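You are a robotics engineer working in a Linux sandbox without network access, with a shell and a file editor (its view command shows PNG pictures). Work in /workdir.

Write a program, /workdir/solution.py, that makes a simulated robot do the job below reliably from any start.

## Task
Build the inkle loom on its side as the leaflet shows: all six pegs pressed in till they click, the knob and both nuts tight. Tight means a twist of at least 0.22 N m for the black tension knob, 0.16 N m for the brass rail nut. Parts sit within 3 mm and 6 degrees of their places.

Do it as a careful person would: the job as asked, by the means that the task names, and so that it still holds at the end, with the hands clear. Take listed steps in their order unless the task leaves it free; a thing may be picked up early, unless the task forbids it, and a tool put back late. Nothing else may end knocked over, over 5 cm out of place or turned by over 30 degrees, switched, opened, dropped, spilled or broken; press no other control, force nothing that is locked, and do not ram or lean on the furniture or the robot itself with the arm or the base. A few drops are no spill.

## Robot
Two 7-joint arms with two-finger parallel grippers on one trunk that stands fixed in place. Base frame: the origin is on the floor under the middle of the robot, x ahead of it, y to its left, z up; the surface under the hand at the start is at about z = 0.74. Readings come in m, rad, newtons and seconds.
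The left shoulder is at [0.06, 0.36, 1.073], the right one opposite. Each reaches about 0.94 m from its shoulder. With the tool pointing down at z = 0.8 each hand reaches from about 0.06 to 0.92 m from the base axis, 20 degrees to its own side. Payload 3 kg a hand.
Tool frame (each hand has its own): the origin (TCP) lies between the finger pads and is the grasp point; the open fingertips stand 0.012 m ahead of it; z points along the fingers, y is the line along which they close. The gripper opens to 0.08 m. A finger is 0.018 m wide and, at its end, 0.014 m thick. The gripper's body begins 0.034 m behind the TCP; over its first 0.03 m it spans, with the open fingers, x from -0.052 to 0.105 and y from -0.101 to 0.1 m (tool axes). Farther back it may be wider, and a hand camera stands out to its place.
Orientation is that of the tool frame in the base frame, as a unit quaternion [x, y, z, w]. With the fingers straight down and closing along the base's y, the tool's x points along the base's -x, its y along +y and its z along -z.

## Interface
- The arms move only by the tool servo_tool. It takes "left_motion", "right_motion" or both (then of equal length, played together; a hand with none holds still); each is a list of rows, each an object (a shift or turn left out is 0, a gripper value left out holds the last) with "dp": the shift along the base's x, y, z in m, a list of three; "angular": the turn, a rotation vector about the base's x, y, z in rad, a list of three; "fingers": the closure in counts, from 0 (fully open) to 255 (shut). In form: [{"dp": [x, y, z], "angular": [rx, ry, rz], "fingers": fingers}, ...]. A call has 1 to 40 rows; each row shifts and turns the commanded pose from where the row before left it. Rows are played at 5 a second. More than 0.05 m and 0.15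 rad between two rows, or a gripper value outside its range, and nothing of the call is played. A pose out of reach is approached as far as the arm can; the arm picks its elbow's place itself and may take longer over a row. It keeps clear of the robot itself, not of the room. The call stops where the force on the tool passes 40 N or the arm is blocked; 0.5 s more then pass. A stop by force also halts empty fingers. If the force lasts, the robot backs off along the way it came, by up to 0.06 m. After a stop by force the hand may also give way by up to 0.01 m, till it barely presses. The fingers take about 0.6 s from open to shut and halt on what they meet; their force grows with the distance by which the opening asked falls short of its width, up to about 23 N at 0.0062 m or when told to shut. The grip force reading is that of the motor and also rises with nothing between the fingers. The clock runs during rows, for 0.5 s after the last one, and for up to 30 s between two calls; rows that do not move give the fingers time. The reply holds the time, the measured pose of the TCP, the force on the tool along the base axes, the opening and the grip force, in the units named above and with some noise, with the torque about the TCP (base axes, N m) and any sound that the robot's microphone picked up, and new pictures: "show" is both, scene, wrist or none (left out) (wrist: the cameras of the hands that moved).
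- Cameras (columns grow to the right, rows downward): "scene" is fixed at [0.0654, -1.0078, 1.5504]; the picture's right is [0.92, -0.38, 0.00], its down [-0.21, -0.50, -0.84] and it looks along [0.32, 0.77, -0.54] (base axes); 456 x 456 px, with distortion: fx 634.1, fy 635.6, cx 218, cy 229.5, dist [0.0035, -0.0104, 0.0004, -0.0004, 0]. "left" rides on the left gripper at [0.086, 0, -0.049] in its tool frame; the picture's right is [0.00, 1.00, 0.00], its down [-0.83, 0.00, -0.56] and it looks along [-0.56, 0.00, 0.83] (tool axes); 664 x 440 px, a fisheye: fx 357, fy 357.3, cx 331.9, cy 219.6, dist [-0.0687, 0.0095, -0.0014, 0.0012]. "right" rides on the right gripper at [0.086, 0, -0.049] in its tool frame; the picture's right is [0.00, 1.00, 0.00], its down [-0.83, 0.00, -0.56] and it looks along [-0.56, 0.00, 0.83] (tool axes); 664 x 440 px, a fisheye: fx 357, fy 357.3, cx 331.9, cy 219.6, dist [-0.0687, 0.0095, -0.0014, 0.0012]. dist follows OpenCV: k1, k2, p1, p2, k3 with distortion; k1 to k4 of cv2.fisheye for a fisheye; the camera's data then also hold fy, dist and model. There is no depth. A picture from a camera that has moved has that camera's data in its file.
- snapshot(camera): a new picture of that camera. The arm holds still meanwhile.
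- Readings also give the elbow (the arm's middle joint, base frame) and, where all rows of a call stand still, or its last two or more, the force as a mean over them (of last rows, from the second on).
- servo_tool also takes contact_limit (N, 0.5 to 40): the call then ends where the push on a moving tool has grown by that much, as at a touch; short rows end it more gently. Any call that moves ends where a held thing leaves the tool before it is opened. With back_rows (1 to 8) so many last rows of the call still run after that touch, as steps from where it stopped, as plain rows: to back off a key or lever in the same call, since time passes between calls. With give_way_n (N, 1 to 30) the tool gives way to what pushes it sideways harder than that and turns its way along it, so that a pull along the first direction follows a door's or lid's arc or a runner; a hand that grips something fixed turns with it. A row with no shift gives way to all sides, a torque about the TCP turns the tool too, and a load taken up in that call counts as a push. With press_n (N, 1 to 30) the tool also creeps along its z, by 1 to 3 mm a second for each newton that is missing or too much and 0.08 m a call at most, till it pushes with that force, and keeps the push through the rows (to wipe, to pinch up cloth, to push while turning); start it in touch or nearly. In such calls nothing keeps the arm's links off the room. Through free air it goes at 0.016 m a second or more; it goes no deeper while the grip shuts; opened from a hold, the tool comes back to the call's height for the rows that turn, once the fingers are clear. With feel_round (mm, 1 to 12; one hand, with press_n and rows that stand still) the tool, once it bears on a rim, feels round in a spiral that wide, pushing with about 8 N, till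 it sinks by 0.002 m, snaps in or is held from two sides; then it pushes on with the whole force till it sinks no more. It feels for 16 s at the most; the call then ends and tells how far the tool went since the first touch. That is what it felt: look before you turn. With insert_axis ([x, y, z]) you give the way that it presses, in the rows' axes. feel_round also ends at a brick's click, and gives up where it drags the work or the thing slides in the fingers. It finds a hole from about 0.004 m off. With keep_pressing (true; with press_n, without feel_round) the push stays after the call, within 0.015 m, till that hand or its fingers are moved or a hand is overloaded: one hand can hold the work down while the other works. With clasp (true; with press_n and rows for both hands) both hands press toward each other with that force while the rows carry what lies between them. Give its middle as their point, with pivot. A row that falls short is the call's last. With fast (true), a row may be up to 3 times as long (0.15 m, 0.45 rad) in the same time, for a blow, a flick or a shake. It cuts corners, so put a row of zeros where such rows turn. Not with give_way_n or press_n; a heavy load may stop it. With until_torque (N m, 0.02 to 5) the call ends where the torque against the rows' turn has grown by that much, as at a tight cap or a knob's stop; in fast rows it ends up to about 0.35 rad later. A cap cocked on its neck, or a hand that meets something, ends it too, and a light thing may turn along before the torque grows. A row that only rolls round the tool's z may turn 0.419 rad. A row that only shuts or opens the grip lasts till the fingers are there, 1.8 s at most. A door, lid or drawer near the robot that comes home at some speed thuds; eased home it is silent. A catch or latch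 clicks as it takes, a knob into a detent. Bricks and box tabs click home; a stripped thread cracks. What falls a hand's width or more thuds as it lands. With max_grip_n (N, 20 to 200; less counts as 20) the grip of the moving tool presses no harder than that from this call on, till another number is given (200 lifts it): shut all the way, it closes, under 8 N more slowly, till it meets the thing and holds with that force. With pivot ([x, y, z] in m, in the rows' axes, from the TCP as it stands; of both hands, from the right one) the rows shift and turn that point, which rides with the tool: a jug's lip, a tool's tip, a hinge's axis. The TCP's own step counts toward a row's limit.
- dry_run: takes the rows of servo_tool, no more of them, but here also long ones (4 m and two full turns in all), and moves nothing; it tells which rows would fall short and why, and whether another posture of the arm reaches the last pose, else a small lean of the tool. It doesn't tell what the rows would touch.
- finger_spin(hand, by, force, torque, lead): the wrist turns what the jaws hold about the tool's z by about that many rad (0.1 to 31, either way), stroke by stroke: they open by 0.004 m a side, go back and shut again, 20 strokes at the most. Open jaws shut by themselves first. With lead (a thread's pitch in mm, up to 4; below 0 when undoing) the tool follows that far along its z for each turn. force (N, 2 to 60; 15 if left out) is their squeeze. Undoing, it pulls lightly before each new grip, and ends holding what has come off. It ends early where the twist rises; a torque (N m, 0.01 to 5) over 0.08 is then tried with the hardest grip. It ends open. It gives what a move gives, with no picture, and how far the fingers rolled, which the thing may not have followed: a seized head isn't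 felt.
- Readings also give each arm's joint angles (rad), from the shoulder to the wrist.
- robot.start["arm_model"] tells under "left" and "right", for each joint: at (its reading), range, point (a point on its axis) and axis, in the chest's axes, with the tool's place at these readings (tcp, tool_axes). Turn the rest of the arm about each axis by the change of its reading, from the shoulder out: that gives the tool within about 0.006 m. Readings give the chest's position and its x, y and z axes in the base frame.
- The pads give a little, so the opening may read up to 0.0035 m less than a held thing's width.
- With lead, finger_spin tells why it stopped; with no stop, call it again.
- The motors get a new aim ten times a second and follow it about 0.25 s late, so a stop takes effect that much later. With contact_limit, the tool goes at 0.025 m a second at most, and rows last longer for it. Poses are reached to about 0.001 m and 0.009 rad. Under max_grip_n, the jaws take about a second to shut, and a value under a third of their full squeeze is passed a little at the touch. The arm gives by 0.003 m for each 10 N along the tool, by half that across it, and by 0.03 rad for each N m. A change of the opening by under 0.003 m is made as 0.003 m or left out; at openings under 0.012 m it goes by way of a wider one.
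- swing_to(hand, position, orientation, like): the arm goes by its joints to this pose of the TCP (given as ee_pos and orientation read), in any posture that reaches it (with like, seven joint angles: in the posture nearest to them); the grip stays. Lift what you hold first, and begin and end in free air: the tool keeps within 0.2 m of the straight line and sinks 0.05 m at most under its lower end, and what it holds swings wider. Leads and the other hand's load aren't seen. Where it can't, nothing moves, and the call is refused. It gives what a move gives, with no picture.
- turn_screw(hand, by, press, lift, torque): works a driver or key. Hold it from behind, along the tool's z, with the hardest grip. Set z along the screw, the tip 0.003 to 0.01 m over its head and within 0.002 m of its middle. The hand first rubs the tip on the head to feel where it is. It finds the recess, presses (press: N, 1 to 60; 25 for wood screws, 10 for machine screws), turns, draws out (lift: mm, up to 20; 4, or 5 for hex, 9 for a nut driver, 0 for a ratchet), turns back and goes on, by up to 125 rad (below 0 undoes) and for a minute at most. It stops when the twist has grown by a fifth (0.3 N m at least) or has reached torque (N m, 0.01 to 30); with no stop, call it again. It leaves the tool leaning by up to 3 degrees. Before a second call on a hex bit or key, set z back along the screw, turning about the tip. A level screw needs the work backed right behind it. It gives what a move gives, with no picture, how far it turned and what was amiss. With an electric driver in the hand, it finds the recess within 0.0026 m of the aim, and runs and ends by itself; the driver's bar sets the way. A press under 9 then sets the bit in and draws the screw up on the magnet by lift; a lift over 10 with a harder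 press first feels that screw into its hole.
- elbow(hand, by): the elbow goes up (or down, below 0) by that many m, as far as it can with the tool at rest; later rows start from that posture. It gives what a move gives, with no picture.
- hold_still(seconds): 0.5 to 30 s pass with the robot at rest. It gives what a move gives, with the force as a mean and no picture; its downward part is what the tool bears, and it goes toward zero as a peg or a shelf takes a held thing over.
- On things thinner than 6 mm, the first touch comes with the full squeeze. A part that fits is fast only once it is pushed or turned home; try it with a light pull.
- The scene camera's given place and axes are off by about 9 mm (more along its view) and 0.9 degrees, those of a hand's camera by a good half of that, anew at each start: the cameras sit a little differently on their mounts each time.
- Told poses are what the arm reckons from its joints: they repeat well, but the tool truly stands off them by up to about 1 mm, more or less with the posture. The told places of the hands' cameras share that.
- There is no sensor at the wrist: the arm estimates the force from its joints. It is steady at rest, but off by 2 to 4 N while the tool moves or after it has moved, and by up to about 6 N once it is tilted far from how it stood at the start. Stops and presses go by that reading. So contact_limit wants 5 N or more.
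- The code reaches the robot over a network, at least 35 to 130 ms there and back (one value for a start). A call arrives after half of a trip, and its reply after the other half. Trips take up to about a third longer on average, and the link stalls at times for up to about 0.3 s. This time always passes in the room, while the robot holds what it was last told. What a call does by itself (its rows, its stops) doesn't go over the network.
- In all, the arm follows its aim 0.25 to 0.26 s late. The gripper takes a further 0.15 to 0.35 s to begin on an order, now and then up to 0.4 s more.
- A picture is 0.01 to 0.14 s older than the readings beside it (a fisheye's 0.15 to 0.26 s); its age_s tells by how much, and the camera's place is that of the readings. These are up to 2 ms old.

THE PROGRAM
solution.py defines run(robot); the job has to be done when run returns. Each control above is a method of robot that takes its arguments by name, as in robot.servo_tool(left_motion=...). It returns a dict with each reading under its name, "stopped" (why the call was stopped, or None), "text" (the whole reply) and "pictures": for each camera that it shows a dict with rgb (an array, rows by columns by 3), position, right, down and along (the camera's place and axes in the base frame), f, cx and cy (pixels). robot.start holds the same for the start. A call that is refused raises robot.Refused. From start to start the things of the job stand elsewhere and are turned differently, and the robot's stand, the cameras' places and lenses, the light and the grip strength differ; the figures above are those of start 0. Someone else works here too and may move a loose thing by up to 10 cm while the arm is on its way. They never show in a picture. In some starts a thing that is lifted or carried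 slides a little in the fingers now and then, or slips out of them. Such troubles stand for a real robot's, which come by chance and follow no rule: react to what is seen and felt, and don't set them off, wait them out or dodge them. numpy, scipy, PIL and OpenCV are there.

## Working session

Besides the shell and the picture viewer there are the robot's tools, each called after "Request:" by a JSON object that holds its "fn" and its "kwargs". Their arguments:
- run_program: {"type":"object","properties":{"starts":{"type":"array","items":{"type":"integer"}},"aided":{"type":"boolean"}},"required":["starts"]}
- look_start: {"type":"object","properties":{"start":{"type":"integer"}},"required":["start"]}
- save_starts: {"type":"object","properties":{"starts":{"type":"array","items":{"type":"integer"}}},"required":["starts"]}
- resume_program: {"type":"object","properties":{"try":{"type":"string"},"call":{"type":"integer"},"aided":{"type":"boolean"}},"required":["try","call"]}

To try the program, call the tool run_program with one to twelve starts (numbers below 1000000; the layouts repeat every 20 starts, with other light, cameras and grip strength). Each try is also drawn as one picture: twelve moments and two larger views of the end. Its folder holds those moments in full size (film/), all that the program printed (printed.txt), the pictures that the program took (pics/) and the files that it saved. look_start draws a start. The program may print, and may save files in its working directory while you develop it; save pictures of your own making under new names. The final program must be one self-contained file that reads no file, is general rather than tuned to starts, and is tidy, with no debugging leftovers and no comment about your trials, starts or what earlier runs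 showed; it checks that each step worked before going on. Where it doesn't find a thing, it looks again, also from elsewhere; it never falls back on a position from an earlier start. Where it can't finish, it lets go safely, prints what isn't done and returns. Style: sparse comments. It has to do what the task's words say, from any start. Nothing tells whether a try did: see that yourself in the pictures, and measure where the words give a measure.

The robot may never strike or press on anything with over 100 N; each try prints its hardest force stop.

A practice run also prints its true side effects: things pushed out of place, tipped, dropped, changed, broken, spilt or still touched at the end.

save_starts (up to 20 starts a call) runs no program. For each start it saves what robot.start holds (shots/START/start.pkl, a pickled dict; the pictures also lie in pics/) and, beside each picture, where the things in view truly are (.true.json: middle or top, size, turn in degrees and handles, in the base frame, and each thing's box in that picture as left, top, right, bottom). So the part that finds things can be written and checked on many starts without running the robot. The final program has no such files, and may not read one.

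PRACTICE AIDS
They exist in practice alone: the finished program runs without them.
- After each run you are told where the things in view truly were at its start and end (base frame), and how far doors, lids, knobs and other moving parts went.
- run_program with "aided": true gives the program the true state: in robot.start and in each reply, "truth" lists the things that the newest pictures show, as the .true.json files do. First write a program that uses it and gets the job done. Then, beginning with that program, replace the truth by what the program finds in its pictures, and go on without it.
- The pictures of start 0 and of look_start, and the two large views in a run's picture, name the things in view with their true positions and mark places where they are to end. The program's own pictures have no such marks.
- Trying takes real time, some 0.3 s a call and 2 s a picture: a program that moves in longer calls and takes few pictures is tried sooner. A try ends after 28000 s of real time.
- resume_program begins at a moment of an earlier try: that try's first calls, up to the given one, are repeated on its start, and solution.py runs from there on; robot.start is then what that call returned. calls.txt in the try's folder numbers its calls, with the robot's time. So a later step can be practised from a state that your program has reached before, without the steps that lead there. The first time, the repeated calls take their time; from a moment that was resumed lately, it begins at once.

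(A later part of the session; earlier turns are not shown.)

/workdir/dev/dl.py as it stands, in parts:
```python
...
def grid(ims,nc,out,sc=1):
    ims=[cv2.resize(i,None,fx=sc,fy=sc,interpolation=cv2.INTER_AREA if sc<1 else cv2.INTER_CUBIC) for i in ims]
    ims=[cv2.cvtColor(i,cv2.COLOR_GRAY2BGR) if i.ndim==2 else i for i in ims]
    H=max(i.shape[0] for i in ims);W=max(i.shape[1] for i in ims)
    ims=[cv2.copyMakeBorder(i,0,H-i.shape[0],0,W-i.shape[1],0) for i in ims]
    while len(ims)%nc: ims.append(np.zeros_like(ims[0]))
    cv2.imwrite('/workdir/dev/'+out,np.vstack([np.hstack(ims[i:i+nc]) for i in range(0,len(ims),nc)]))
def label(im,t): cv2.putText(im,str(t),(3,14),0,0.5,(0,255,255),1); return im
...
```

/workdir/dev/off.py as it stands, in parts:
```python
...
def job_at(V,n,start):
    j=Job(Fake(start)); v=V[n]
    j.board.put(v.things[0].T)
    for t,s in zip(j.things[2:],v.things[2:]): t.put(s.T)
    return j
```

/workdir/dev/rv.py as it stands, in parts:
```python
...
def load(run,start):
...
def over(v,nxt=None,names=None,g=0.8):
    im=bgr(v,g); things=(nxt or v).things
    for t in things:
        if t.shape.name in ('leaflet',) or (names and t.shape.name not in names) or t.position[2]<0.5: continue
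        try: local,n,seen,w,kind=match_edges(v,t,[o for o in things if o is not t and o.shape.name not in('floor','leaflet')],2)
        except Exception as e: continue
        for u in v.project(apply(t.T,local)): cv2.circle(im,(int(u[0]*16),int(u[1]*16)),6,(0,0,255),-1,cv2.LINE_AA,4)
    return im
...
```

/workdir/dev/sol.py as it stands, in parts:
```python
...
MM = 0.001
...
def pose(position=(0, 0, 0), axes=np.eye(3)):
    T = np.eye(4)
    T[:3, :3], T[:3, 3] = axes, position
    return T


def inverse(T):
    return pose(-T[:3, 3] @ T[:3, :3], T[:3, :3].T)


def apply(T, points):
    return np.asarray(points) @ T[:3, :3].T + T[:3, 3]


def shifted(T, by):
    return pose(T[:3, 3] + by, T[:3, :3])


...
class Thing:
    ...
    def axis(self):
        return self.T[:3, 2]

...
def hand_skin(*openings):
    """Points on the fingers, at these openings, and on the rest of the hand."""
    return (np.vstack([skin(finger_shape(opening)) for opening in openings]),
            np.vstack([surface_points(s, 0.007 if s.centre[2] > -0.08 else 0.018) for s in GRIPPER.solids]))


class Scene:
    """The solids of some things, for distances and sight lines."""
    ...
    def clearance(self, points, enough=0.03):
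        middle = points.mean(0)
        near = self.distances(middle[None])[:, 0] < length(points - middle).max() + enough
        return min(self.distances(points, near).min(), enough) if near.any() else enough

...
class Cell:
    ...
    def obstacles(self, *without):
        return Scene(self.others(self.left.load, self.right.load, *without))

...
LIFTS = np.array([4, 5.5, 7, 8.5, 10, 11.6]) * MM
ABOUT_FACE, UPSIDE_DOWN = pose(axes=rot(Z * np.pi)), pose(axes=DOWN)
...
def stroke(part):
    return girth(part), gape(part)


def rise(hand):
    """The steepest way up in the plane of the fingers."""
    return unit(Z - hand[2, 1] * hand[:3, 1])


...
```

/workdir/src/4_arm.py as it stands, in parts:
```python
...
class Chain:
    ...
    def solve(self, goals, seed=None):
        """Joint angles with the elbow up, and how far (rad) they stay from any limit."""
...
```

```bash
cd /workdir; cat src/7_job.py
```

```text
# ---------------------------------------------------------------- handling parts

YAWS = np.radians(np.arange(0, 360, 15))
PITCHES = (0, -0.2, 0.25, -0.4, 0.5, -0.55, 0.65, 0.78, 0.9)
LIFTS = np.array([4, 5.5, 7, 8.5, 10, 11.6]) * MM
ABOUT_FACE, UPSIDE_DOWN = pose(axes=rot(Z * np.pi)), pose(axes=DOWN)
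# Heights in mm of a part's origin over the frame: where it meets its seat, and where it ends.
Seat = namedtuple("Seat", "at entry home")
# local is the part's pose in the tool's frame; lean is the hand's tilt at which it would stand upright.
Grasp = namedtuple("Grasp", "arm hand local lean merit")


def girth(part):
    return 2 * part.shape.solids[0].half[1]


def gape(part):
    return girth(part) + 0.013


def stroke(part):
    return girth(part), gape(part)


def rise(hand):
    """The steepest way up in the plane of the fingers."""
    return unit(Z - hand[2, 1] * hand[:3, 1])


def upright(local, axes, point):
    """The hand's pose, turned as little as may be from the axes, that holds a part upright at the point."""
    axes = turn_onto(axes @ local[:3, 2], Z) @ axes
    return pose(point - axes @ local[:3, 3], axes)


def round_grips(part):
    """Ways to take a round part: the lean, the part's pose and the hand's poses."""
    either_way = part.shape in (WASHER, SLEEVE)
    for T in (part.T, part.T @ UPSIDE_DOWN)[:1 + either_way]:
        axis = T[:3, 2]
        if either_way and axis[2] < -0.1:
            continue
        point = apply(T, Z * MM * {PEG: (-10, -14), SLEEVE: (25, 15)}.get(part.shape, (0, 0))[int(axis[2] < 0.7)])
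        for yaws in [YAWS] if length(axis[:2]) < 0.01 else [[heading(axis)], [heading(-axis)]]:
            tilt = np.arctan2(axis @ rot(Z * yaws[0])[:, 0], axis[2])
            for pitch in {*PITCHES, np.clip(tilt, min(PITCHES), max(PITCHES)).round(3)}:
                yield wrap(pitch - tilt), T, [pose(point, hand_axes(yaw, pitch)) for yaw in yaws]


def rail_grips(rail):
    """Ways to take the rail square on; how far off its middle stands for the lean."""
    T = rail.T if rail.axis[2] > 0 else rail.T @ UPSIDE_DOWN
    for offset in np.arange(0, 125, 5) * MM:
        yield offset, T, [T @ turn @ pose(side * offset * X) @ UPSIDE_DOWN for turn in (pose(), ABOUT_FACE) for side in (-1, 1)]


class Handler(Bench):
    """Picks parts up and sets them down."""

    def seated(self, seat, height):
        return self.frame.T @ pose(np.array([*seat.at, height]) * MM)

    def height(self, part):
        return (part.position[2] - self.frame.position[2]) / MM

    def seat_pose(self, arm, part, local, seat):
        """The best pose for putting the part on its seat, and its merit."""
        T = self.seated(seat, max(seat.home, seat.entry - 25))
        if part is self.rail:
            poses = [T @ inverse(local), T @ ABOUT_FACE @ inverse(local)]
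        else:
            poses = [upright(local, hand_axes(yaw), T[:3, 3]) for yaw in YAWS]
        merit = self.rate(arm, poses, stroke(part), part)
        best = np.argmax([m + (m > 0) * 0.1 * (1 + T[:3, 1] @ arm.T[:3, 1]) for m, T in zip(merit, poses)])
        return poses[best], merit[best]

    def grasps(self, part):
        """Each arm's best grasp, in one list for each lean, the least lean first."""
        ways = rail_grips(part) if part is self.rail else round_grips(part)
        for lean, T, hands in sorted(ways, key=lambda way: abs(way[0])):
            found = []
            for arm in self.arms:
                for lift in LIFTS[LIFTS * abs(hands[0][2, 0]) < 6.5 * MM]:
                    poses = [shifted(hand, rise(hand) * lift) for hand in hands]
                    merit = self.rate(arm, poses, stroke(part), part)
                    if merit.max() > 0:
                        hand = poses[merit.argmax()]
                        merit = min(merit.max(), 1) - 40 * lift - length(part.position - arm.chain.shoulder)
                        found.append(Grasp(arm, hand, inverse(hand) @ T, lean, merit))
                        break
            yield found

    def fetch(self, part, seat):
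        """Takes the part in a grasp from which it can go on its seat, setting it down between if need be."""
        if part.parent in self.arms:
            return part.parent
        for _ in range(6):
            if part.parent is None:
                self.find(part)
            options = []
            for grasps in self.grasps(part):
                options += grasps
                fitting = [grasp for grasp in grasps
                           if part.shape not in THREADS or (part.axis[2] > 0.9999 and abs(grasp.lean) < 0.01)]
                merits = [self.seat_pose(grasp.arm, part, grasp.local, seat)[1] for grasp in fitting]
                ranked = [(grasp.merit + min(merit, 1), grasp) for grasp, merit in zip(fitting, merits) if merit > 0]
                if ranked:
                    return self.pick(part, max(ranked, key=lambda pair: pair[0])[1])
            if not options or part is self.rail:
                raise Trouble(f"the fingers can't get at the {part.shape.name}")
            self.lay(self.pick(part, min(options, key=lambda grasp: (
                abs(grasp.lean - np.clip(grasp.lean, min(PITCHES), max(PITCHES))) + 0.2 * abs(grasp.lean) - 0.3 * grasp.merit))), seat)
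        raise Trouble(f"the {part.shape.name} won't stand upright")

    def pick(self, part, grasp):
        arm, hand, up, others = grasp.arm, grasp.hand, rise(grasp.hand), self.others(part)
        part.put(hand @ grasp.local, part.parent)
        arm.open(gape(part))
        facing = wrap(heading(np.cross(hand[:3, 1], Z)) - heading(part.position - arm.chain.shoulder))
        yaw = facing - np.copysign(np.pi / 2, facing)
        side = self.look(arm, part.position, *((0.23, yaw, 0.4) if part is self.rail else (0.16, yaw, -0.1)))
        if part.parent is self.holder:
            self.sight(self.holder, side)
            hand = part.T @ inverse(grasp.local)
        self.travel(arm, shifted(hand, up * 0.055))
        views, seen = [side, self.snap(arm)], part.copy()
        turn = 2 if part is self.rail or abs(part.axis[2]) < 0.9999 else 0
        fit(seen, views, others, (3, 3, 3, turn, turn, turn), (10, 6, 4, 2))
        if min(quality(seen, view, others) for view in views) < 0.22:
            raise Trouble(f"the {part.shape.name} is not where it was")
        slew = rot(Z * rotvec(seen.T[:3, :3] @ part.T[:3, :3].T)[2])
        hand = pose(hand[:3, 3] + seen.position - part.position, slew @ hand[:3, :3])
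        part.put(seen.T, part.parent)
        above = shifted(hand, up * 0.014)
        arm.creep(above)
        arm.settle(above)
        if arm.lower(0.014 + 2 * MM * (grasp.local[2, 3] > 0.01), 0.003, up):
            hand = shifted(hand, up * ((arm.T - hand)[:3, 3] @ up + 0.7 * MM))
        for _ in range(3):
            arm.settle(hand)
            local = inverse(arm.T) @ part.T
            arm.open(0)
            excess = arm.opening - girth(part)
            if -4 * MM < excess < 2.5 * MM:
                break
            arm.open(gape(part))
            hand = shifted(hand, up * np.copysign(MM, excess))
        else:
            raise Trouble(f"the fingers missed the {part.shape.name}")
        self.taken_from = Thing(part.shape, part.local, part.parent)
        square = Y * np.sign(local[1, 1]) if part is self.rail else unit(local[:3, 2] * [1, 0, 1])
        local = pose(local[:3, 3] * [1, 0, 1], turn_onto(local[:3, 1 if part is self.rail else 2], square) @ local[:3, :3])
        arm.load = part.put(arm.T @ local, arm)
        arm.shift(Z * 0.025, 0.006)
        return arm

    def release(self, arm, parent=None):
        part, arm.load = arm.load, None
        part.put(part.T, parent)
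        arm.open(gape(part))

    def set_down(self, arm, goal, parent=None):
        self.travel(arm, shifted(goal, Z * 0.015))
        arm.settle(shifted(goal, Z * 0.015))
        if arm.lower(0.018, 0.003):
            arm.shift(Z * MM)
        self.release(arm, parent)
        arm.shift(Z * 0.04, 0.01)

    def put_back(self, arm):
        if arm.load:
            self.set_down(arm, self.taken_from.T @ inverse(arm.load.local), self.taken_from.parent)

    def lay(self, arm, seat):
        """Sets the load down on a free spot of the board as upright as the hand can; a tall part else on its side."""
        part = arm.load
        lean = np.arctan2(part.local[0, 2], -part.local[2, 2])
        limit = {PEG: -1, SLEEVE: 0.2}.get(part.shape, np.pi)
        tilts = [(wrap(pitch - lean), pitch) for pitch in {*PITCHES, np.clip(lean, min(PITCHES), max(PITCHES))}]
        tilts.sort(key=lambda pair: abs(pair[0]) if abs(pair[0]) < limit else 1 + abs(abs(pair[0]) - np.pi / 2))
        users = [user for user in self.arms if self.seat_pose(user, part, shifted(UPSIDE_DOWN, Z * LIFTS[0]), seat)[1] > 0]
        spots = apply(self.board.T, [(x, y, 0) for x in np.arange(-0.06, 0.13, 0.02) for y in np.arange(-0.33, 0.34, 0.02)])
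        raised = Thing(Shape("rests", FLOOR.solids[2:]), self.floor.T)
        free = Scene([raised, *self.others(self.floor, part)]).distances(spots + 0.005 * Z).min(0)
        far = np.max([np.min([length((spots - user.chain.shoulder)[:, :2]) for user in group], 0)
                      for group in (users or self.arms, [arm])], 0)
        order = np.argsort(0.5 * np.maximum(far - 0.68, 0) + 0.01 * length(spots - part.position) - np.minimum(free, 0.075))
        for (tilt, pitch), spot in product(tilts[:5], spots[order[:120:4]]):
            poses = []
            for yaw in YAWS:
                axes = hand_axes(yaw, pitch)
                points = apply(part.local, skin(part.shape)) @ axes.T
                poses.append(pose(spot - [*points.mean(0)[:2], points[:, 2].min() - 2 * MM], axes))
            merit = self.rate(arm, poses, stroke(part))
            if abs(tilt) > 0.45:
                ends = np.array([(T @ part.local)[:3, 2] for T in poses])
                merit = np.where(merit > 0, merit + 0.5 + 0.5 * ends @ unit(arm.chain.shoulder - spot), -1)
            if merit.max() > 0:
                return self.set_down(arm, poses[merit.argmax()])
        raise Trouble(f"there is no room to set the {part.shape.name} down")


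# ---------------------------------------------------------------- the job

# Where to try next, in mm along the hand's x and y, when a part has missed its seat.
SEARCH = [(0, 0), (0, 0), (1.3, 0), (-1.3, 0), (0, 1.3), (0, -1.3), (2.6, 0), (-2.6, 0),
          (1.5, 1.5), (-1.5, -1.5), (1.5, -1.5), (-1.5, 1.5)]
SLIDES = (0, 2.5, 5, 7.5)
TRIES = 6
THREADS = {KNOB: (1.25, 0.28), NUT: (1.0, 0.2)}


class Job(Handler):
    def sight_load(self, arm, view, slack, drops=(0,)):
        """Follows the held part, which may have slid in the fingers; slack counts in its own axes."""
        part = arm.load
        seen = Thing(part.shape, pose(), part.copy())
        starts = [shifted(part.T, -Z * drop * MM) for drop in drops]
        if fit_best(seen, starts, [view], self.others(part), slack, (12, 7, 4, 2)) > 0.2:
            part.put(seen.T, arm)

    def approach(self, arm, seat):
        hand, merit = self.seat_pose(arm, arm.load, arm.load.local, seat)
        if merit < 0:
            raise Trouble(f"the {arm.load.shape.name} can't get to its seat in this grasp")
        self.travel(arm, shifted(hand, Z * (seat.entry + 22 - max(seat.home, seat.entry - 25)) * MM))

    def engage(self, arm, seat):
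        """Brings a round part over its seat and lowers it until it has entered."""
        part = arm.load
        self.approach(arm, seat)
        across = unit(arm.T[:3, 1] * [1, 1, 0])
        for k, (x, y) in enumerate(SEARCH):
            if k < 2:
                view = self.snap(arm)
                self.sight_load(arm, view, (0.4 + 0.3 * k, 0.4 + 0.3 * k, 0.8, 1.5, 1.5, 0), SLIDES if k == 0 else (0,))
                self.sight(self.frame, view)
            point = self.seated(seat, seat.entry + 4)[:3, 3] + (x * np.cross(across, Z) + y * across) * MM
            goal = upright(part.local, arm.T[:3, :3], point)
            arm.creep(goal)
            arm.settle(goal, apply(part.local, Z * skin(part.shape)[:, 2].min()))
            arm.lower(0.011)
            if self.height(part) < seat.entry - 4 or (part.shape is PEG and arm.press(9) > MM):
                return
            if k == 0:
                part.put(shifted(part.T, Z * MM * (seat.entry - self.height(part))), arm)
            arm.shift(Z * 0.005)
        raise Trouble(f"the {part.shape.name} does not find its seat")

    def engage_rail(self, arm, seat):
        """Lowers the rail onto both studs. An end that misses tips it in the fingers, which shows."""
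        rail, slack, hung = self.rail, (0.1, 0.5, 3, 1, 3, 0.5), np.ones(2)
        self.approach(arm, seat)
        for x, y in SEARCH[1:]:
            view = self.snap(arm)
            self.sight_load(arm, view, slack, SLIDES)
            self.sight(self.frame, view)
            T = self.seated(seat, seat.entry + 4)
            if T[:3, 0] @ rail.T[:3, 0] < 0:
                T = T @ ABOUT_FACE
            aside = y * hung
            goal = T @ pose(np.array([x, aside.mean(), 0]) * MM, rot(Z * (aside[1] - aside[0]) / 320)) @ inverse(rail.local)
            arm.creep(goal)
            arm.settle(goal, rail.local[:3, 3], 0.002)
            arm.lower(0.011)
            self.sight_load(arm, self.snap(arm), slack)
            ends = apply(inverse(self.frame.T) @ rail.T, np.array([(*at, 0) for at in STUDS]) * MM)[:, 2] / MM
            hung = ends > seat.entry - 3
            if not hung.any():
                return
            arm.shift(Z * 0.025, 0.008)
        raise Trouble("the rail does not find its studs")

    def gauge(self, part, seat, view):
        """How many mm above its home the part stands on its seat, or None if it is not seen there."""
        self.sight(self.frame, view)
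        seen = Thing(part.shape, pose(), self.frame)
        starts = [self.seated(seat, height) for height in np.arange(seat.home, min(seat.entry, seat.home + 13), 3)]
        slack = {PEG: (1.5, 1.5, 3, 2, 2, 0), RAIL: (0.4, 0.4, 3, 1, 3, 0.2)}.get(part.shape, (0.4, 0.4, 3, 1, 1, 0))
        if fit_best(seen, starts, [view], self.others(part), slack, (6, 4, 2)) > 0.25:
            part.put(seen.T, self.frame)
            return self.height(part) - seat.home

    def inspect(self, arm, part, seat):
        arm.shift(Z * 0.05, 0.015)
        gap = self.gauge(part, seat, self.snap(arm))
        for yaw in (-0.9, 0.9):
            if gap is None:
                gap = self.gauge(part, seat, self.look(arm, self.seated(seat, seat.home)[:3, 3], 0.18, yaw, 0.1))
        if gap is None:
            part.put(pose([*part.position[:2], BOARD_Z]))
            raise Trouble(f"the {part.shape.name} is not on its seat")
        return gap

    def straddle(self, part, seat, openings, above):
        """Puts a hand over a part that is on its seat, the TCP so many mm above the part's origin."""
        poses = [pose(part.position + Z * above * MM, hand_axes(yaw)) for yaw in YAWS]
        merit, arm = max(((self.rate(arm, poses, openings, part), arm) for arm in self.arms), key=lambda pair: pair[0].max())
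        if merit.max() < 0:
            raise Trouble(f"no hand gets at the {part.shape.name}")
        goal = poses[merit.argmax()]
        arm.open(max(openings))
        self.travel(arm, shifted(goal, Z * 0.04))
        self.gauge(part, seat, self.snap(arm))
        goal[:2, 3] = part.position[:2]
        arm.creep(goal)
        arm.settle(goal)
        return arm

    def press_in(self, peg, seat):
        """Presses a peg home in the grip or, if that does not make it click, with the fingertips."""
        clicks = self.left.clicks + self.right.clicks
        if peg.parent is not self.frame:
            arm = self.fetch(peg, seat)
            self.engage(arm, seat)
            if self.left.clicks + self.right.clicks == clicks:
                arm.press(17)
            self.release(arm, self.frame)
            arm.shift(Z * 0.03)
        if self.left.clicks + self.right.clicks == clicks:
            arm = self.straddle(peg, seat, (0,), 20)
            if not arm.lower(0.012 + (self.height(peg) - seat.home) * MM):
                peg.put(pose([*peg.position[:2], BOARD_Z]))
                raise Trouble("the peg is not in its hole")
            arm.press(32)
            gap = arm.T[2, 3] - 0.012 - self.seated(seat, seat.home)[2, 3]
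            arm.shift(Z * 0.03)
            if self.left.clicks + self.right.clicks == clicks and gap > 1.5 * MM:
                raise Trouble("the peg is not home")

    def slip_on(self, part, seat):
        arm = self.fetch(part, seat)
        (self.engage_rail if part is self.rail else self.engage)(arm, seat)
        drops = np.arange(0, self.height(part) - seat.home + 4, 2) * MM
        free = self.rate(arm, [shifted(arm.T, -Z * drop) for drop in drops], stroke(part), part) > 0
        arm.lower(drops[np.cumprod(free).sum() - 1] * free[0], 0.003)
        if self.height(part) > seat.entry - 15:
            raise Trouble(f"the {part.shape.name} sticks on its way down")
        self.release(arm, self.frame)
        if self.inspect(arm, part, seat) > 2:
            raise Trouble(f"the {part.shape.name} is not home")

    def screw_on(self, part, seat):
        lead, torque = THREADS[part.shape]
        if part.parent is self.frame:
            arm = self.straddle(part, seat, stroke(part), 4)
        else:
            arm = self.fetch(part, seat)
            self.engage(arm, seat)
            arm.lower(0.006)
            arm.load = None
            part.put(part.T, self.frame)
        for _ in range(8):
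            stopped = arm.call("finger_spin", hand=arm.side, by=4 * np.pi, lead=lead, torque=torque)["stopped"]
            gap = self.gauge(part, seat, self.snap(arm))
            if gap is None:
                break
            arm.settle(pose(self.seated(seat, seat.home + gap + 4)[:3, 3], turn_onto(arm.T[:3, 2], -Z) @ arm.T[:3, :3]))
            if stopped and gap < 1.5:
                self.tighten(arm, part, seat)
                if self.inspect(arm, part, seat) < 2:
                    return
                break
        self.inspect(arm, part, seat)
        raise Trouble(f"the {part.shape.name} is not tight")

    def tighten(self, arm, part, seat):
        """Turns on with the hardest grip until the frame turns along or the fingers must have slipped."""
        centre, start = self.seated(seat, 0)[:3, 3], heading(self.frame.T[:3, 0])
        roll = pose(centre) @ pose(axes=rot(-Z * 0.08)) @ pose(-centre)
        arm.open(0)
        for _ in range(8):
            arm.play([{"angular": [0, 0, -0.02]}] * 4)
            self.sight(self.frame, self.snap(arm), roll @ self.frame.T)
            if abs(wrap(heading(self.frame.T[:3, 0]) - start)) > 0.04:
                break
        arm.open(gape(part))

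    def steps(self):
        holes = sorted(HOLES, key=lambda at: -length(self.seated(Seat(at, 0, 0), 0)[:3, 3] - self.left.chain.shoulder))
        return [*[(self.press_in, peg, Seat(at, 91, 80)) for peg, at in zip(self.pegs, holes)],
                (self.slip_on, self.washer, Seat(BOLT, BOLT_TIP + 1.5, 1.5)),
                (self.slip_on, self.sleeve, Seat(BOLT, BOLT_TIP + 35, 38)),
                (self.screw_on, self.knob, Seat(BOLT, BOLT_TIP + 11.5, 84.5)),
                (self.slip_on, self.rail, Seat((0, 0), STUD_TIP + 6, POST_TOP + 6)),
                *[(self.screw_on, nut, Seat(at, STUD_TIP + 11.5, POST_TOP + 23.5)) for nut, at in zip(self.nuts, STUDS)]]

    def recover(self, part, seat):
        """Sees where things are now. A load is put back, unless it was just the frame that had moved."""
        before = self.seated(seat, 0)
        self.find_plate(self.frame)
        if length((self.seated(seat, 0) - before)[:3, 3]) < 0.005:
            for arm in self.arms:
                self.put_back(arm)
        if part.shape is PEG:
            self.count_pegs()

    def attempt(self, step, *task):
        for count in range(TRIES):
            try:
                if count and task:
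                    self.recover(*task)
                return step(*task)
            except self.mishaps as trouble:
                if count == TRIES - 1:
                    raise
                print(f"Trying again, as {trouble}.")

    def build(self):
        todo = [*self.pegs, self.washer, self.sleeve, self.knob, self.rail, *self.nuts]
        try:
            self.attempt(self.survey)
            for step, part, seat in self.steps():
                self.attempt(step, part, seat)
                part.put(self.seated(seat, seat.home), self.frame)
                todo.remove(part)
            print("The loom is built.")
        except self.mishaps as trouble:
            print(f"Giving up, as {trouble}. Not done: {', '.join(part.shape.name for part in todo)}.")
        for action, arm in product((self.put_back, self.put_back, self.park), self.arms):
            with suppress(*self.mishaps):
                action(arm)


def run(robot):
    Job(robot).build()
```

```bash
cd /workdir; cat solution.py; cat dev/drive.py; cat dev/off.py; cat dev/t7.py; cat dev/t5.py; cat dev/lg.sh; cat dev/t4.py; nproc; free -g
```

```text
import sys; sys.path.insert(0,'/workdir/dev')
from drive import *
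def probe(job,part,seat):
    arm=job.straddle(part,seat,stroke(part),4)
    def series(tag,steps):
        y0=heading(arm.T[:3,1]); out=[]
        for d in steps:
            arm.play([{'angular':[0,0,-d]}],may_stop=True); r=arm.rest(0.5)
            out.append('%d:%.2f%s'%(-1000*wrap(heading(arm.T[:3,1])-y0),arm.read('torque')[2],'!' if 'heard' in r['text'] else ''))
        log('PROBE',tag,*out)
    series('free',[0.02]*4+[-0.02]*4)
    arm.open(0); r=arm.rest(1); log('PROBE grip',r[arm.side+'_finger_force'],arm.opening,arm.read('torque')[2])
    series(part.shape.name,[0.01]*8+[0.03]*6+[-0.02]*3)
    arm.open(gape(part)); job.inspect(arm,part,seat)
so=Job.screw_on
def screw_on(self,part,seat):
    so(self,part,seat)
    if part is not self.nuts[1]: probe(self,part,seat)
Job.screw_on=screw_on
def run(robot): drive(robot)
import sys,os,pickle,time,traceback,json; sys.path.insert(0,'/workdir/dev')
import numpy as np, sol
from sol import *
np.set_printoptions(precision=1,suppress=True,linewidth=200)
LOG=open('log.txt','w',buffering=1)
def log(*a): print(*a,file=LOG)
S={'depth':0,'n':0,'pic':0,'truth':[],'job':None}
NAMES={'peg':'warp peg','washer':'steel loom washer','sleeve':'dark tension sleeve','knob':'black tension knob','nut':'brass rail nut','rail':'dark side rail','frame':'loom frame','holder':'warp peg holder'}
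MID={'peg':(0,0,-45.5),'knob':(0,0,-3),'nut':(0,0,-3),'frame':(0,71,42.5),'holder':(0,0,-9)}
def err(t):
    c=apply(t.T,np.array(MID.get(t.shape.name,(0,0,0)))*MM)
    L=[x for x in S['truth'] if x['name']==NAMES.get(t.shape.name)]
    if not L: return ''
    x=min(L,key=lambda x:length(c-x['centre']))
    return 'err%s tilt %.1f/%s'%((c-x['centre'])*1000,np.degrees(angle(t.axis,Z)),x['tilt'])
class Spy:
    def __init__(s,robot): s.r=robot; s.start=robot.start; s.Refused=robot.Refused
    def __getattr__(s,n):
        def f(**k):
            r=getattr(s.r,n)(**k); S['n']+=1
            if n=='snapshot': S['picture']=r['pictures'][k['camera']]; S['truth']=r.get('truth') or []; S['pic']+=1
            ind=' '*S['depth']
            if n=='dry_run':
                if 'fall short' in r['text']: log(ind,'DRY',r['text'][:200])
                return r
            h=k.get('hand') or ('left' if 'left_motion' in k else 'right')
            extra=[l for l in r['text'].split('\n') if l.startswith(('heard','fingers rolled','strokes'))]
            shut=k.get(h+'_motion',[{}])[0].get('fingers')==255
            if n!='snapshot' and (shut or r.get('stopped') or extra or S.get('loud')):
                log(ind,'#%d'%S['n'],n,h,np.array(r[h+'_ee_pos'])*1000,'F',r[h+'_wrist_force'],'Tz',r[h+'_torque'][2],'w',r[h+'_width'],(r['stopped'] or '').replace('the force on the tool changed by as much as was asked','touch')[:70].split(';')[0],*extra)
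            return r
        return f
def short(a):
    if isinstance(a,Thing): return a.shape.name
    if isinstance(a,Arm): return a.side
    if isinstance(a,Grasp): return '%s yaw%.2f pitch%.2f lean%.2f local%s m%.2f'%(a.arm.side,heading(np.cross(a.hand[:3,1],Z)),np.arcsin(a.hand[2,0]),a.lean,a.local[:3,3]*1000,a.merit)
    if isinstance(a,Seat): return str(a.at)
    if isinstance(a,(float,np.floating)): return '%.3f'%a
    if isinstance(a,(bool,np.bool_,int)): return str(a)
    return ''
def spy_on(cls,name,loud=False):
    if not hasattr(cls,name): return
    orig=getattr(cls,name)
    def f(self,*a,**k):
        log(' '*S['depth']+name,*[x for x in map(short,a) if x],'[#%d p%d t%d]'%(S['n'],S['pic'],S['job'].left.readings['t'])); S['depth']+=1; was=S.get('loud'); S['loud']=loud or was
        try:
            r=orig(self,*a,**k)
            if r is not None and short(r) and not isinstance(r,Arm): log(' '*S['depth']+'->',short(r))
            return r
        except Trouble as e:
            if not getattr(e,'told',0): log(' '*S['depth']+'TROUBLE',e,'[#%d p%d]'%(S['n'],S['pic'])); e.told=1
            raise
        finally: S['depth']-=1; S['loud']=was
    setattr(cls,name,f)
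def spy_fit(name):
    orig=getattr(sol,name)
    def f(thing,*a,**k):
        if S.get('infit'): return orig(thing,*a,**k)
        S['infit']=1; before=None if name=='recognise' else thing.T.copy()
        try: r=orig(thing,*a,**k)
        finally: S['infit']=0
        if name=='recognise': log(' '*S['depth']+'recognise',thing.name,'q%.2f'%r[1],r[0].position*1000,err(r[0]))
        elif length(thing.position-before[:3,3])<1e-6: log(' '*S['depth']+'q',thing.shape.name,'%.2f'%r)
        else: log(' '*S['depth']+name,thing.shape.name,'q%.2f'%r,'moved',(thing.position-before[:3,3])*1000,'turn',np.degrees(rotvec(thing.T[:3,:3]@before[:3,:3].T)) if name=='fit' else np.degrees(thing.axis[:2]),err(thing),'p%d'%S['pic'])
        return r
    setattr(sol,name,f)
for n in ('fit','fit_best','recognise'): spy_fit(n)
for n in 'survey calibrate match find_plate examine find fetch pick lay set_down engage gauge straddle press_in slip_on screw_on recover fetch_rail mount_rail find_rail count_pegs engage_rail tighten check'.split(): spy_on(Job,n)
spy_on(Arm,'press',True); spy_on(Arm,'swing')
VIEWS=[]
snap0=Cell.snap
def snap(self,arm):
    v=snap0(self,arm)
    VIEWS.append(dict(n=S['pic'],picture=dict(S['picture'],rgb=cv2.imencode('.png',S['picture']['rgb'])[1]),T=v.fingers.T,opening=arm.opening,side=arm.side,truth=S['truth'],things=[(t.shape.name,t.T.copy(),t is arm.load) for t in self.things]))
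    return v
Cell.snap=snap
def drive(robot,only=None,body=None):
    t0=time.time(); job=S['job']=Job(Spy(robot))
    if only:
        steps0=job.steps; job.steps=lambda:[steps0()[k] for k in only]
    try: (body or Job.build)(job)
    except Trouble as e: log('FAILED',e); print('FAILED')
    except Exception: log(traceback.format_exc()); print(traceback.format_exc()[-300:])
    pickle.dump(dict(views=VIEWS,lens={a.side:(a.lens.error,a.lens.grey) for a in job.arms}),open('views.pkl','wb'))
    log('END real %d s cpu %d s calls %d pics %d'%(time.time()-t0,time.process_time(),S['n'],S['pic']))
from rv import *
class Fake:
    class Refused(Exception): pass
    def __init__(s,start): s.start=pickle.load(open(f'/workdir/shots/{int(start)%20}/start.pkl','rb'))
def job_at(V,n,start):
    j=Job(Fake(start)); v=V[n]
    j.board.put(v.things[0].T)
    for t,s in zip(j.things[2:],v.things[2:]): t.put(s.T)
    return j
from off import *
for s in '4 5 7 8 11 14'.split():
    V=load(21,s); j=job_at(V,max(V),s); t=time.time()
    j.pick=lambda part,g:print(s,g.arm.side,g.lean,g.local[:3,3]*1000,round(g.merit,2),'roll',np.degrees(angle(j.rail.axis,Z)).round(),time.time()-t)
    j.find=lambda p:None
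    try: j.fetch(j.rail,Seat((0, 0), STUD_TIP + 6, POST_TOP + 6))
    except Trouble as e: print(s,e)
from off import *
for s in range(20):
    if not os.path.exists(f'/workdir/shots/{s}/start.pkl'): continue
    T={}
    for f in glob.glob(f'/workdir/shots/{s}/**/*.true.json',recursive=True):
        import json
        d=json.load(open(f)); d=d if isinstance(d,list) else d.get('things',d)
        for t in d: T[t['name']]=t
    j=Job(Fake(s)); f=T['loom frame']; R=rot(Z*np.radians(f['yaw'])); o=np.array(f['centre'])-R@[0,0.071,0]; o[2]=FRAME_Z
    j.frame.put(pose(o,R)); b=T['green project board']; j.board.put(pose([*b['centre'][:2],BOARD_Z],rot(Z*np.radians(b['yaw']+90))))
    h=T['warp peg holder']; j.holder.put(pose([*h['centre'][:2],0.768],rot(Z*np.radians(h['yaw']+90))))
    r=T['dark side rail']; R=rot(Z*np.radians(r['yaw'])); roll=np.radians(r['tilt'])*(r['tilt']>8)
    R=min([R@rot(X*roll),R@rot(-X*roll)],key=lambda R:R[0,2]); j.rail.put(pose(r['centre'],R))
    for p,at in zip(j.pegs,HOLES): p.put(j.seated(Seat(at,0,0),80),j.frame)
    for p,h in ((j.sleeve,38),(j.knob,84.5)): p.put(j.seated(Seat(BOLT,0,0),h),j.frame)
    ok=[]
    for off in range(-120,121,5):
        hands=[j.rail.T@pose([off*MM,0,l])@A@UPSIDE_DOWN for A in (np.eye(4),ABOUT_FACE) for l in (0.004,0.007)]
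        if max(j.rate(a,hands,stroke(j.rail),j.rail).max() for a in j.arms)>0: ok.append(off)
    print(s,apply(inverse(j.frame.T),j.rail.position)[:2]*1000,r['tilt'],'best',min(ok,key=abs,default=None),'|',*ok[:14])
#!/bin/bash
# lg.sh run start [from-pattern] [lines]
f=/workdir/runs/$(printf %03d $1)_start$2/log.txt
awk -v p="${3:-^(press_in|slip_on|screw_on|hang_rail|mount_rail)}" '$0~p{on=1} on' $f | grep -v "^  File\|^    r=\|~~~\|^ *q \|gauge\|-> True" | sed 's/servo_tool //; s/stopped in row/row/; s/ (\(left\|right\) hand)//; s/\[#\([0-9]*\) p\([0-9]*\) t[0-9]*\]/#\1p\2/; s/  */ /2g; s/turn \[-*0\. *-*0\. *-*0\.\]//' | cut -c1-150 | head -${4:-60}
import pickle,re,sys,numpy as np
run=int(sys.argv[1])
for s in sys.argv[2:]:
    d=pickle.load(open(f'../runs/{run:03d}_start{s}/views.pkl','rb')); V={v['n']:v for v in d['views']}
    L=open(f'../runs/{run:03d}_start{s}/log.txt').read().split('\n'); print('start',s); out=[]
    for l in L:
        if 'finger_spin' in l: out.append('|spin%s %s'%('*' if 'twist' in l else '',re.search(r'rolled: ([-\d.]+)',l)[1]))
        if 'PROBE grip' in l: out.append('|PROBE')
        if l.startswith('screw_on'): out.append('\n  '+l[9:13])
        m=re.search(r'fit frame.* p(\d+)$',l)
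        if m and out and out[-1][0]=='|':
            T=V[int(m[1])]['truth']; P=V[int(m[1])]['T'][:3,3]
            f=[t for t in T if t['name']=='loom frame'][0]
            k=[t for t in T if t['name'] in('black tension knob','brass rail nut') and t['centre'][2]>0.84]
            k=min(k,key=lambda t:np.linalg.norm(t['centre']-P))
            out.append('z%.0f f%d rel%d'%(k['centre'][2]*1000,f['yaw'],(k['yaw']-f['yaw'])%360))
    print(*out)
2
               total        used        free      shared  buff/cache   available
Mem:               3           0           3           0           0           3
Swap:              0           0           0
```

```bash
cd /workdir/dev; cat rv.py; python3 t5.py; ls ../shots/11 ../shots/11/pics; ls ../runs/021_start11 ../runs/021_start11/film
```

```text
from dl import *
import sol
SH={s.name:s for s in (FRAME,BOARD,FLOOR,LEAFLET,HOLDER,PEG,WASHER,SLEEVE,KNOB,NUT,RAIL)}
def load(run,start):
    d=pickle.load(open(f'/workdir/runs/{run:03d}_start{start}/views.pkl','rb')); lens={}
    for k,(e,g) in d['lens'].items(): lens[k]=Lens(); lens[k].error,lens[k].grey=e,g
    V={}
    for x in d['views']:
        if x['picture']['rgb'].ndim<3: x['picture']['rgb']=cv2.imdecode(x['picture']['rgb'],1)
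        v=View(x['picture'],Thing(finger_shape(x['opening']),x['T']),lens[x['side']]); v.truth=x['truth']; v.side=x['side']
        v.things=[Thing(SH[n],T) for n,T,held in x['things']]; v.held=[t for t,(n,T,h) in zip(v.things,x['things']) if h]; V[x['n']]=v
    return V
def named(v,n): return [t for t in v.things if t.shape.name==n]
def over(v,nxt=None,names=None,g=0.8):
    im=bgr(v,g); things=(nxt or v).things
    for t in things:
        if t.shape.name in ('leaflet',) or (names and t.shape.name not in names) or t.position[2]<0.5: continue
        try: local,n,seen,w,kind=match_edges(v,t,[o for o in things if o is not t and o.shape.name not in('floor','leaflet')],2)
        except Exception as e: continue
        for u in v.project(apply(t.T,local)): cv2.circle(im,(int(u[0]*16),int(u[1]*16)),6,(0,0,255),-1,cv2.LINE_AA,4)
    return im
if __name__=='__main__':
    ims=[]
    for a in sys.argv[2:]:
        r,s,ns=a.split(':'); V=load(int(r),s)
        for n in map(int,ns.split(',')): ims.append(label(over(V[n],V.get(n+1) if sys.argv[1]=='next' else None) if sys.argv[1]!='raw' else bgr(V[n],0.8),f'{s} p{n}'))
    grid(ims,2 if len(ims)<=4 else 3,'a.png',1 if len(ims)<=4 else 0.75)
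0 [-44. 210.] 0 best -60 | -120 -115 -110 -105 -100 -95 -90 -85 -80 -75 -70 -65 -60
1 [ -0. -95.] 0 best 15 | -110 -105 -100 -95 -90 -85 15
2 [-190.506 -113.422] 31 best None |
3 [ -70.313 -108.656] 2 best -55 | -60 -55 60 65 70 75 80 85 90 95 100 105 110 115
4 [ 128. -115.] 2 best 0 | -120 -115 -110 -105 -100 -95 -90 -85 -80 -75 -70 -65 -60 -55
5 [-51. -71.] 0 best 40 | -60 40 45 50 55 60 65
6 [  0.631 279.021] 22 best None |
7 [ -0.102 -95.027] 0 best 15 | -110 -105 -100 -95 -90 -85 15
8 [  0.897 -95.01 ] 0 best 10 | -115 -110 -105 -100 -95 -90 -85 10 15 110
9 [249.597 278.601] 2 best 40 | -120 -115 -110 -105 -100 -95 -90 -85 -80 -75 -70 40 45 50
10 [  43.416 -114.016] 0 best -5 | -120 -115 -110 -105 -100 -95 -90 -85 -80 -75 -70 -65 -60 -55
11 [ -62.191 -102.984] 35 best None |
12 [246.667 297.363] 20 best None |
13 [ -0. -95.] 0 best 15 | -110 -105 -100 -95 -90 -85 15
14 [ 236.403 -137.158] 26 best None |
15 [ -40.258 -115.326] 0 best -40 | -75 -70 -65 -60 -55 -50 -45 -40 40 45 50 55 60 65
16 [229.365 297.671] 2 best 0 | -120 -115 -110 -105 -100 -95 -90 -85 -80 -75 -70 -65 -60 -55
17 [  0.796 -95.073] 0 best 10 | -115 -110 -105 -100 -95 -90 -85 10 15 110
18 [ -1.202 -95.143] 0 best 15 | -110 -105 -100 -95 -90 -85 -80 15 20 115
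19 [ 24. -89.] 0 best 20 | 20 25 120
../shots/11:
pics
start.pkl

../shots/11/pics:
000_left.json
000_left.png
000_left.true.json
000_right.json
000_right.png
000_right.true.json
000_scene.json
000_scene.png
000_scene.true.json
../runs/021_start11:
calls.txt
film
film.png
log.txt
pics
printed.txt
solution.py
views.pkl

../runs/021_start11/film:
00_0s.png
01_35s.png
02_78s.png
03_113s.png
04_160s.png
05_248s.png
06_343s.png
07_522s.png
08_612s.png
09_810s.png
10_997s.png
11_1114s.png
```

```bash
cd /workdir/dev; cat > t8.py <<'E'
from off import *
V=load(21,11); j=job_at(V,max(V),11)
print(max(V), j.rail.T, apply(inverse(j.frame.T),j.rail.position)*1000, apply(inverse(j.board.T),j.rail.position)*1000)
print([ (t['name'],t['centre'],t['tilt'],t['yaw']) for t in V[max(V)].truth if 'rail' in t['name']])
for off in np.arange(-150,151,10)*MM:
    out=[]
    for lift in LIFTS:
        T=j.rail.T if j.rail.axis[2]>0 else j.rail.T@UPSIDE_DOWN
        for turn in (pose(),ABOUT_FACE):
            h=T@pose(off*X)@turn@UPSIDE_DOWN; h=shifted(h,rise(h)*lift)
            fl,sc=Scene([j.floor]),j.obstacles(j.floor,j.rail)
            f,b=(apply(h,p) for p in hand_skin(*stroke(j.rail)))
            out.append('%3d %3d %3d %3d r%.1f|'%(fl.clearance(f)*1000,fl.clearance(b)*1000,sc.clearance(f)*1000,sc.clearance(b)*1000,max(a.chain.solve([h])[1][0] for a in j.arms)))
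    print(int(off*1000),*out[0:2],*out[6:8],*out[-2:])
E
python3 t8.py; python3 -c "
from rv import *
V=load(21,11); n=max(V); grid([label(over(V[k]),str(k)) for k in (n-1,n)],2,'a.png',1)"
```

```text
88 [[-0.005 -0.824 -0.567  0.314]
 [ 1.    -0.001 -0.007 -0.022]
 [ 0.005 -0.567  0.824  0.753]
 [ 0.     0.     0.     1.   ]] [-42.112 -97.447 -16.073] [-168.637   48.97     3.605]
[('dark side rail', [0.315, -0.023, 0.754], 34, -90.0), ('brass rail nut', [0.522, -0.346, 0.758], 0, -164.0), ('brass rail nut', [0.607, -0.415, 0.758], 0, -155.0)]
-150 -14  19  29  23 r1.0| -14  19  29  23 r1.0| -10  23  30  25 r1.0| -10  23  30  25 r1.0|  -8  26  30  27 r1.0|  -8  26  30  27 r1.0|
-140 -14  19  30  20 r1.0| -14  19  30  20 r1.0| -10  23  30  22 r1.0| -10  23  30  22 r1.0|  -8  26  30  24 r1.0|  -8  26  30  24 r1.0|
-130 -14  19  30  20 r1.0| -14  19  30  20 r1.0| -10  23  30  22 r0.9| -10  23  30  22 r0.9|  -8  26  30  24 r0.9|  -8  26  30  24 r0.9|
-120 -14  19  30  20 r0.9| -14  19  30  20 r0.9| -10  23  30  22 r0.9| -10  23  30  22 r0.9|  -8  27  30  24 r0.9|  -8  27  30  24 r0.9|
-110 -14  19  30  20 r0.9| -14  19  30  20 r0.9| -10  24  30  22 r0.9| -10  24  30  22 r0.9|  -8  27  30  24 r0.9|  -8  27  30  24 r0.9|
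-100 -14  19  30  20 r0.9| -14  19  30  20 r0.9| -10  24  30  22 r0.9| -10  24  30  22 r0.9|  -7  27  30  24 r0.9|  -7  27  30  24 r0.9|
-90 -14  19  30  20 r0.8| -14  19  30  20 r0.8| -10  24  30  22 r0.8| -10  24  30  22 r0.8|  -7  27  30  24 r0.8|  -7  27  30  24 r0.8|
-80 -14  19  30  21 r0.8| -14  19  30  21 r0.8| -10  24  30  23 r0.8| -10  24  30  23 r0.8|  -7  27  30  25 r0.8|  -7  27  30  25 r0.8|
-70 -14  19  30  25 r0.8| -14  19  30  25 r0.8| -10  24  30  27 r0.8| -10  24  30  27 r0.8|  -7  27  30  29 r0.8|  -7  27  30  29 r0.8|
-60 -14  19  30  30 r0.8| -14  19  30  30 r0.8| -10  24  30  30 r0.8| -10  24  30  30 r0.8|  -7  27  30  30 r0.8|  -7  27  30  30 r0.8|
-50 -13  19  30  26 r0.7| -13  19  30  26 r0.7| -10  24  30  29 r0.7| -10  24  30  29 r0.7|  -7  27  30  30 r0.7|  -7  27  30  30 r0.7|
-40 -13  19  30  24 r0.7| -13  19  30  24 r0.7| -10  24  30  26 r0.7| -10  24  30  26 r0.7|  -7  27  30  28 r0.7|  -7  27  30  28 r0.7|
-30 -13  19  30  23 r0.7| -13  19  30  23 r0.7| -10  24  30  26 r0.7| -10  24  30  26 r0.7|  -7  27  30  28 r0.7|  -7  27  30  28 r0.7|
-20 -13  20  30  23 r0.7| -13  20  30  23 r0.7| -10  24  30  26 r0.7| -10  24  30  26 r0.7|  -7  27  30  28 r0.7|  -7  27  30  28 r0.7|
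-10 -13  20  30  23 r0.6| -13  20  30  23 r0.6| -10  24  30  26 r0.6| -10  24  30  26 r0.6|  -7  27  30  28 r0.6|  -7  27  30  28 r0.6|
0 -13  20  30  23 r0.6| -13  20  30  23 r0.6| -10  24  30  26 r0.6| -10  24  30  26 r0.6|  -7  27  30  28 r0.6|  -7  27  30  28 r0.6|
10 -13  20  30  24 r0.6| -13  20  30  24 r0.6|  -9  24  30  26 r0.6|  -9  24  30  26 r0.6|  -7  27  30  28 r0.6|  -7  27  30  28 r0.6|
20 -13  20  30  24 r0.6| -13  20  30  24 r0.6|  -9  24  30  27 r0.6|  -9  24  30  27 r0.6|  -7  27  30  28 r0.6|  -7  27  30  28 r0.6|
30 -13  20  30  28 r0.6| -13  20  30  28 r0.6|  -9  24  30  30 r0.6|  -9  24  30  30 r0.6|  -7  27  30  30 r0.6|  -7  27  30  30 r0.6|
40 -13  20  30  30 r0.6| -13  20  30  30 r0.6|  -9  24  30  30 r0.6|  -9  24  30  30 r0.6|  -7  27  30  30 r0.6|  -7  27  30  30 r0.6|
50 -13  20  30  30 r0.6| -13  20  30  30 r0.6|  -9  24  30  30 r0.6|  -9  24  30  30 r0.6|  -7  27  30  30 r0.6|  -7  27  30  30 r0.6|
60 -13  20  30  30 r0.7| -13  20  30  30 r0.7|  -9  24  30  30 r0.7|  -9  24  30  30 r0.7|  -7  28  30  30 r0.6|  -7  28  30  30 r0.6|
70 -13  20  30  30 r0.7| -13  20  30  30 r0.7|  -9  24  30  30 r0.7|  -9  24  30  30 r0.7|  -7  28  30  30 r0.7|  -7  28  30  30 r0.7|
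80 -13  20  30  30 r0.7| -13  20  30  30 r0.7|  -9  25  30  30 r0.7|  -9  25  30  30 r0.7|  -7  28  30  30 r0.7|  -7  28  30  30 r0.7|
90 -13  20  30  30 r0.7| -13  20  30  30 r0.7|  -9  25  30  30 r0.7|  -9  25  30  30 r0.7|  -6  28  30  30 r0.7|  -6  28  30  30 r0.7|
100 -13  20  30  30 r0.8| -13  20  30  30 r0.8|  -9  25  30  30 r0.7|  -9  25  30  30 r0.7|  -6  28  30  30 r0.7|  -6  28  30  30 r0.7|
110 -13  20  30  30 r0.8| -13  20  30  30 r0.8|  -9  25  30  30 r0.8|  -9  25  30  30 r0.8|  -6  28  30  30 r0.8|  -6  28  30  30 r0.8|
120 -13  20  30  30 r0.8| -13  20  30  30 r0.8|  -9  25  30  30 r0.8|  -9  25  30  30 r0.8|  -6  28  30  30 r0.8|  -6  28  30  30 r0.8|
130 -13  20  30  30 r0.8| -13  20  30  30 r0.8|  -9  25  30  30 r0.8|  -9  25  30  30 r0.8|  -6  28  30  30 r0.8|  -6  28  30  30 r0.8|
140 -13  20  30  30 r0.9| -13  20  30  30 r0.9|  -9  25  30  30 r0.8|  -9  25  30  30 r0.8|  -6  28  30  30 r0.8|  -6  28  30  30 r0.8|
150 -12  20  30  30 r0.9| -12  20  30  30 r0.9|  -9  25  30  30 r0.9|  -9  25  30  30 r0.9|  -6  28  30  30 r0.9|  -6  28  30  30 r0.9|
```

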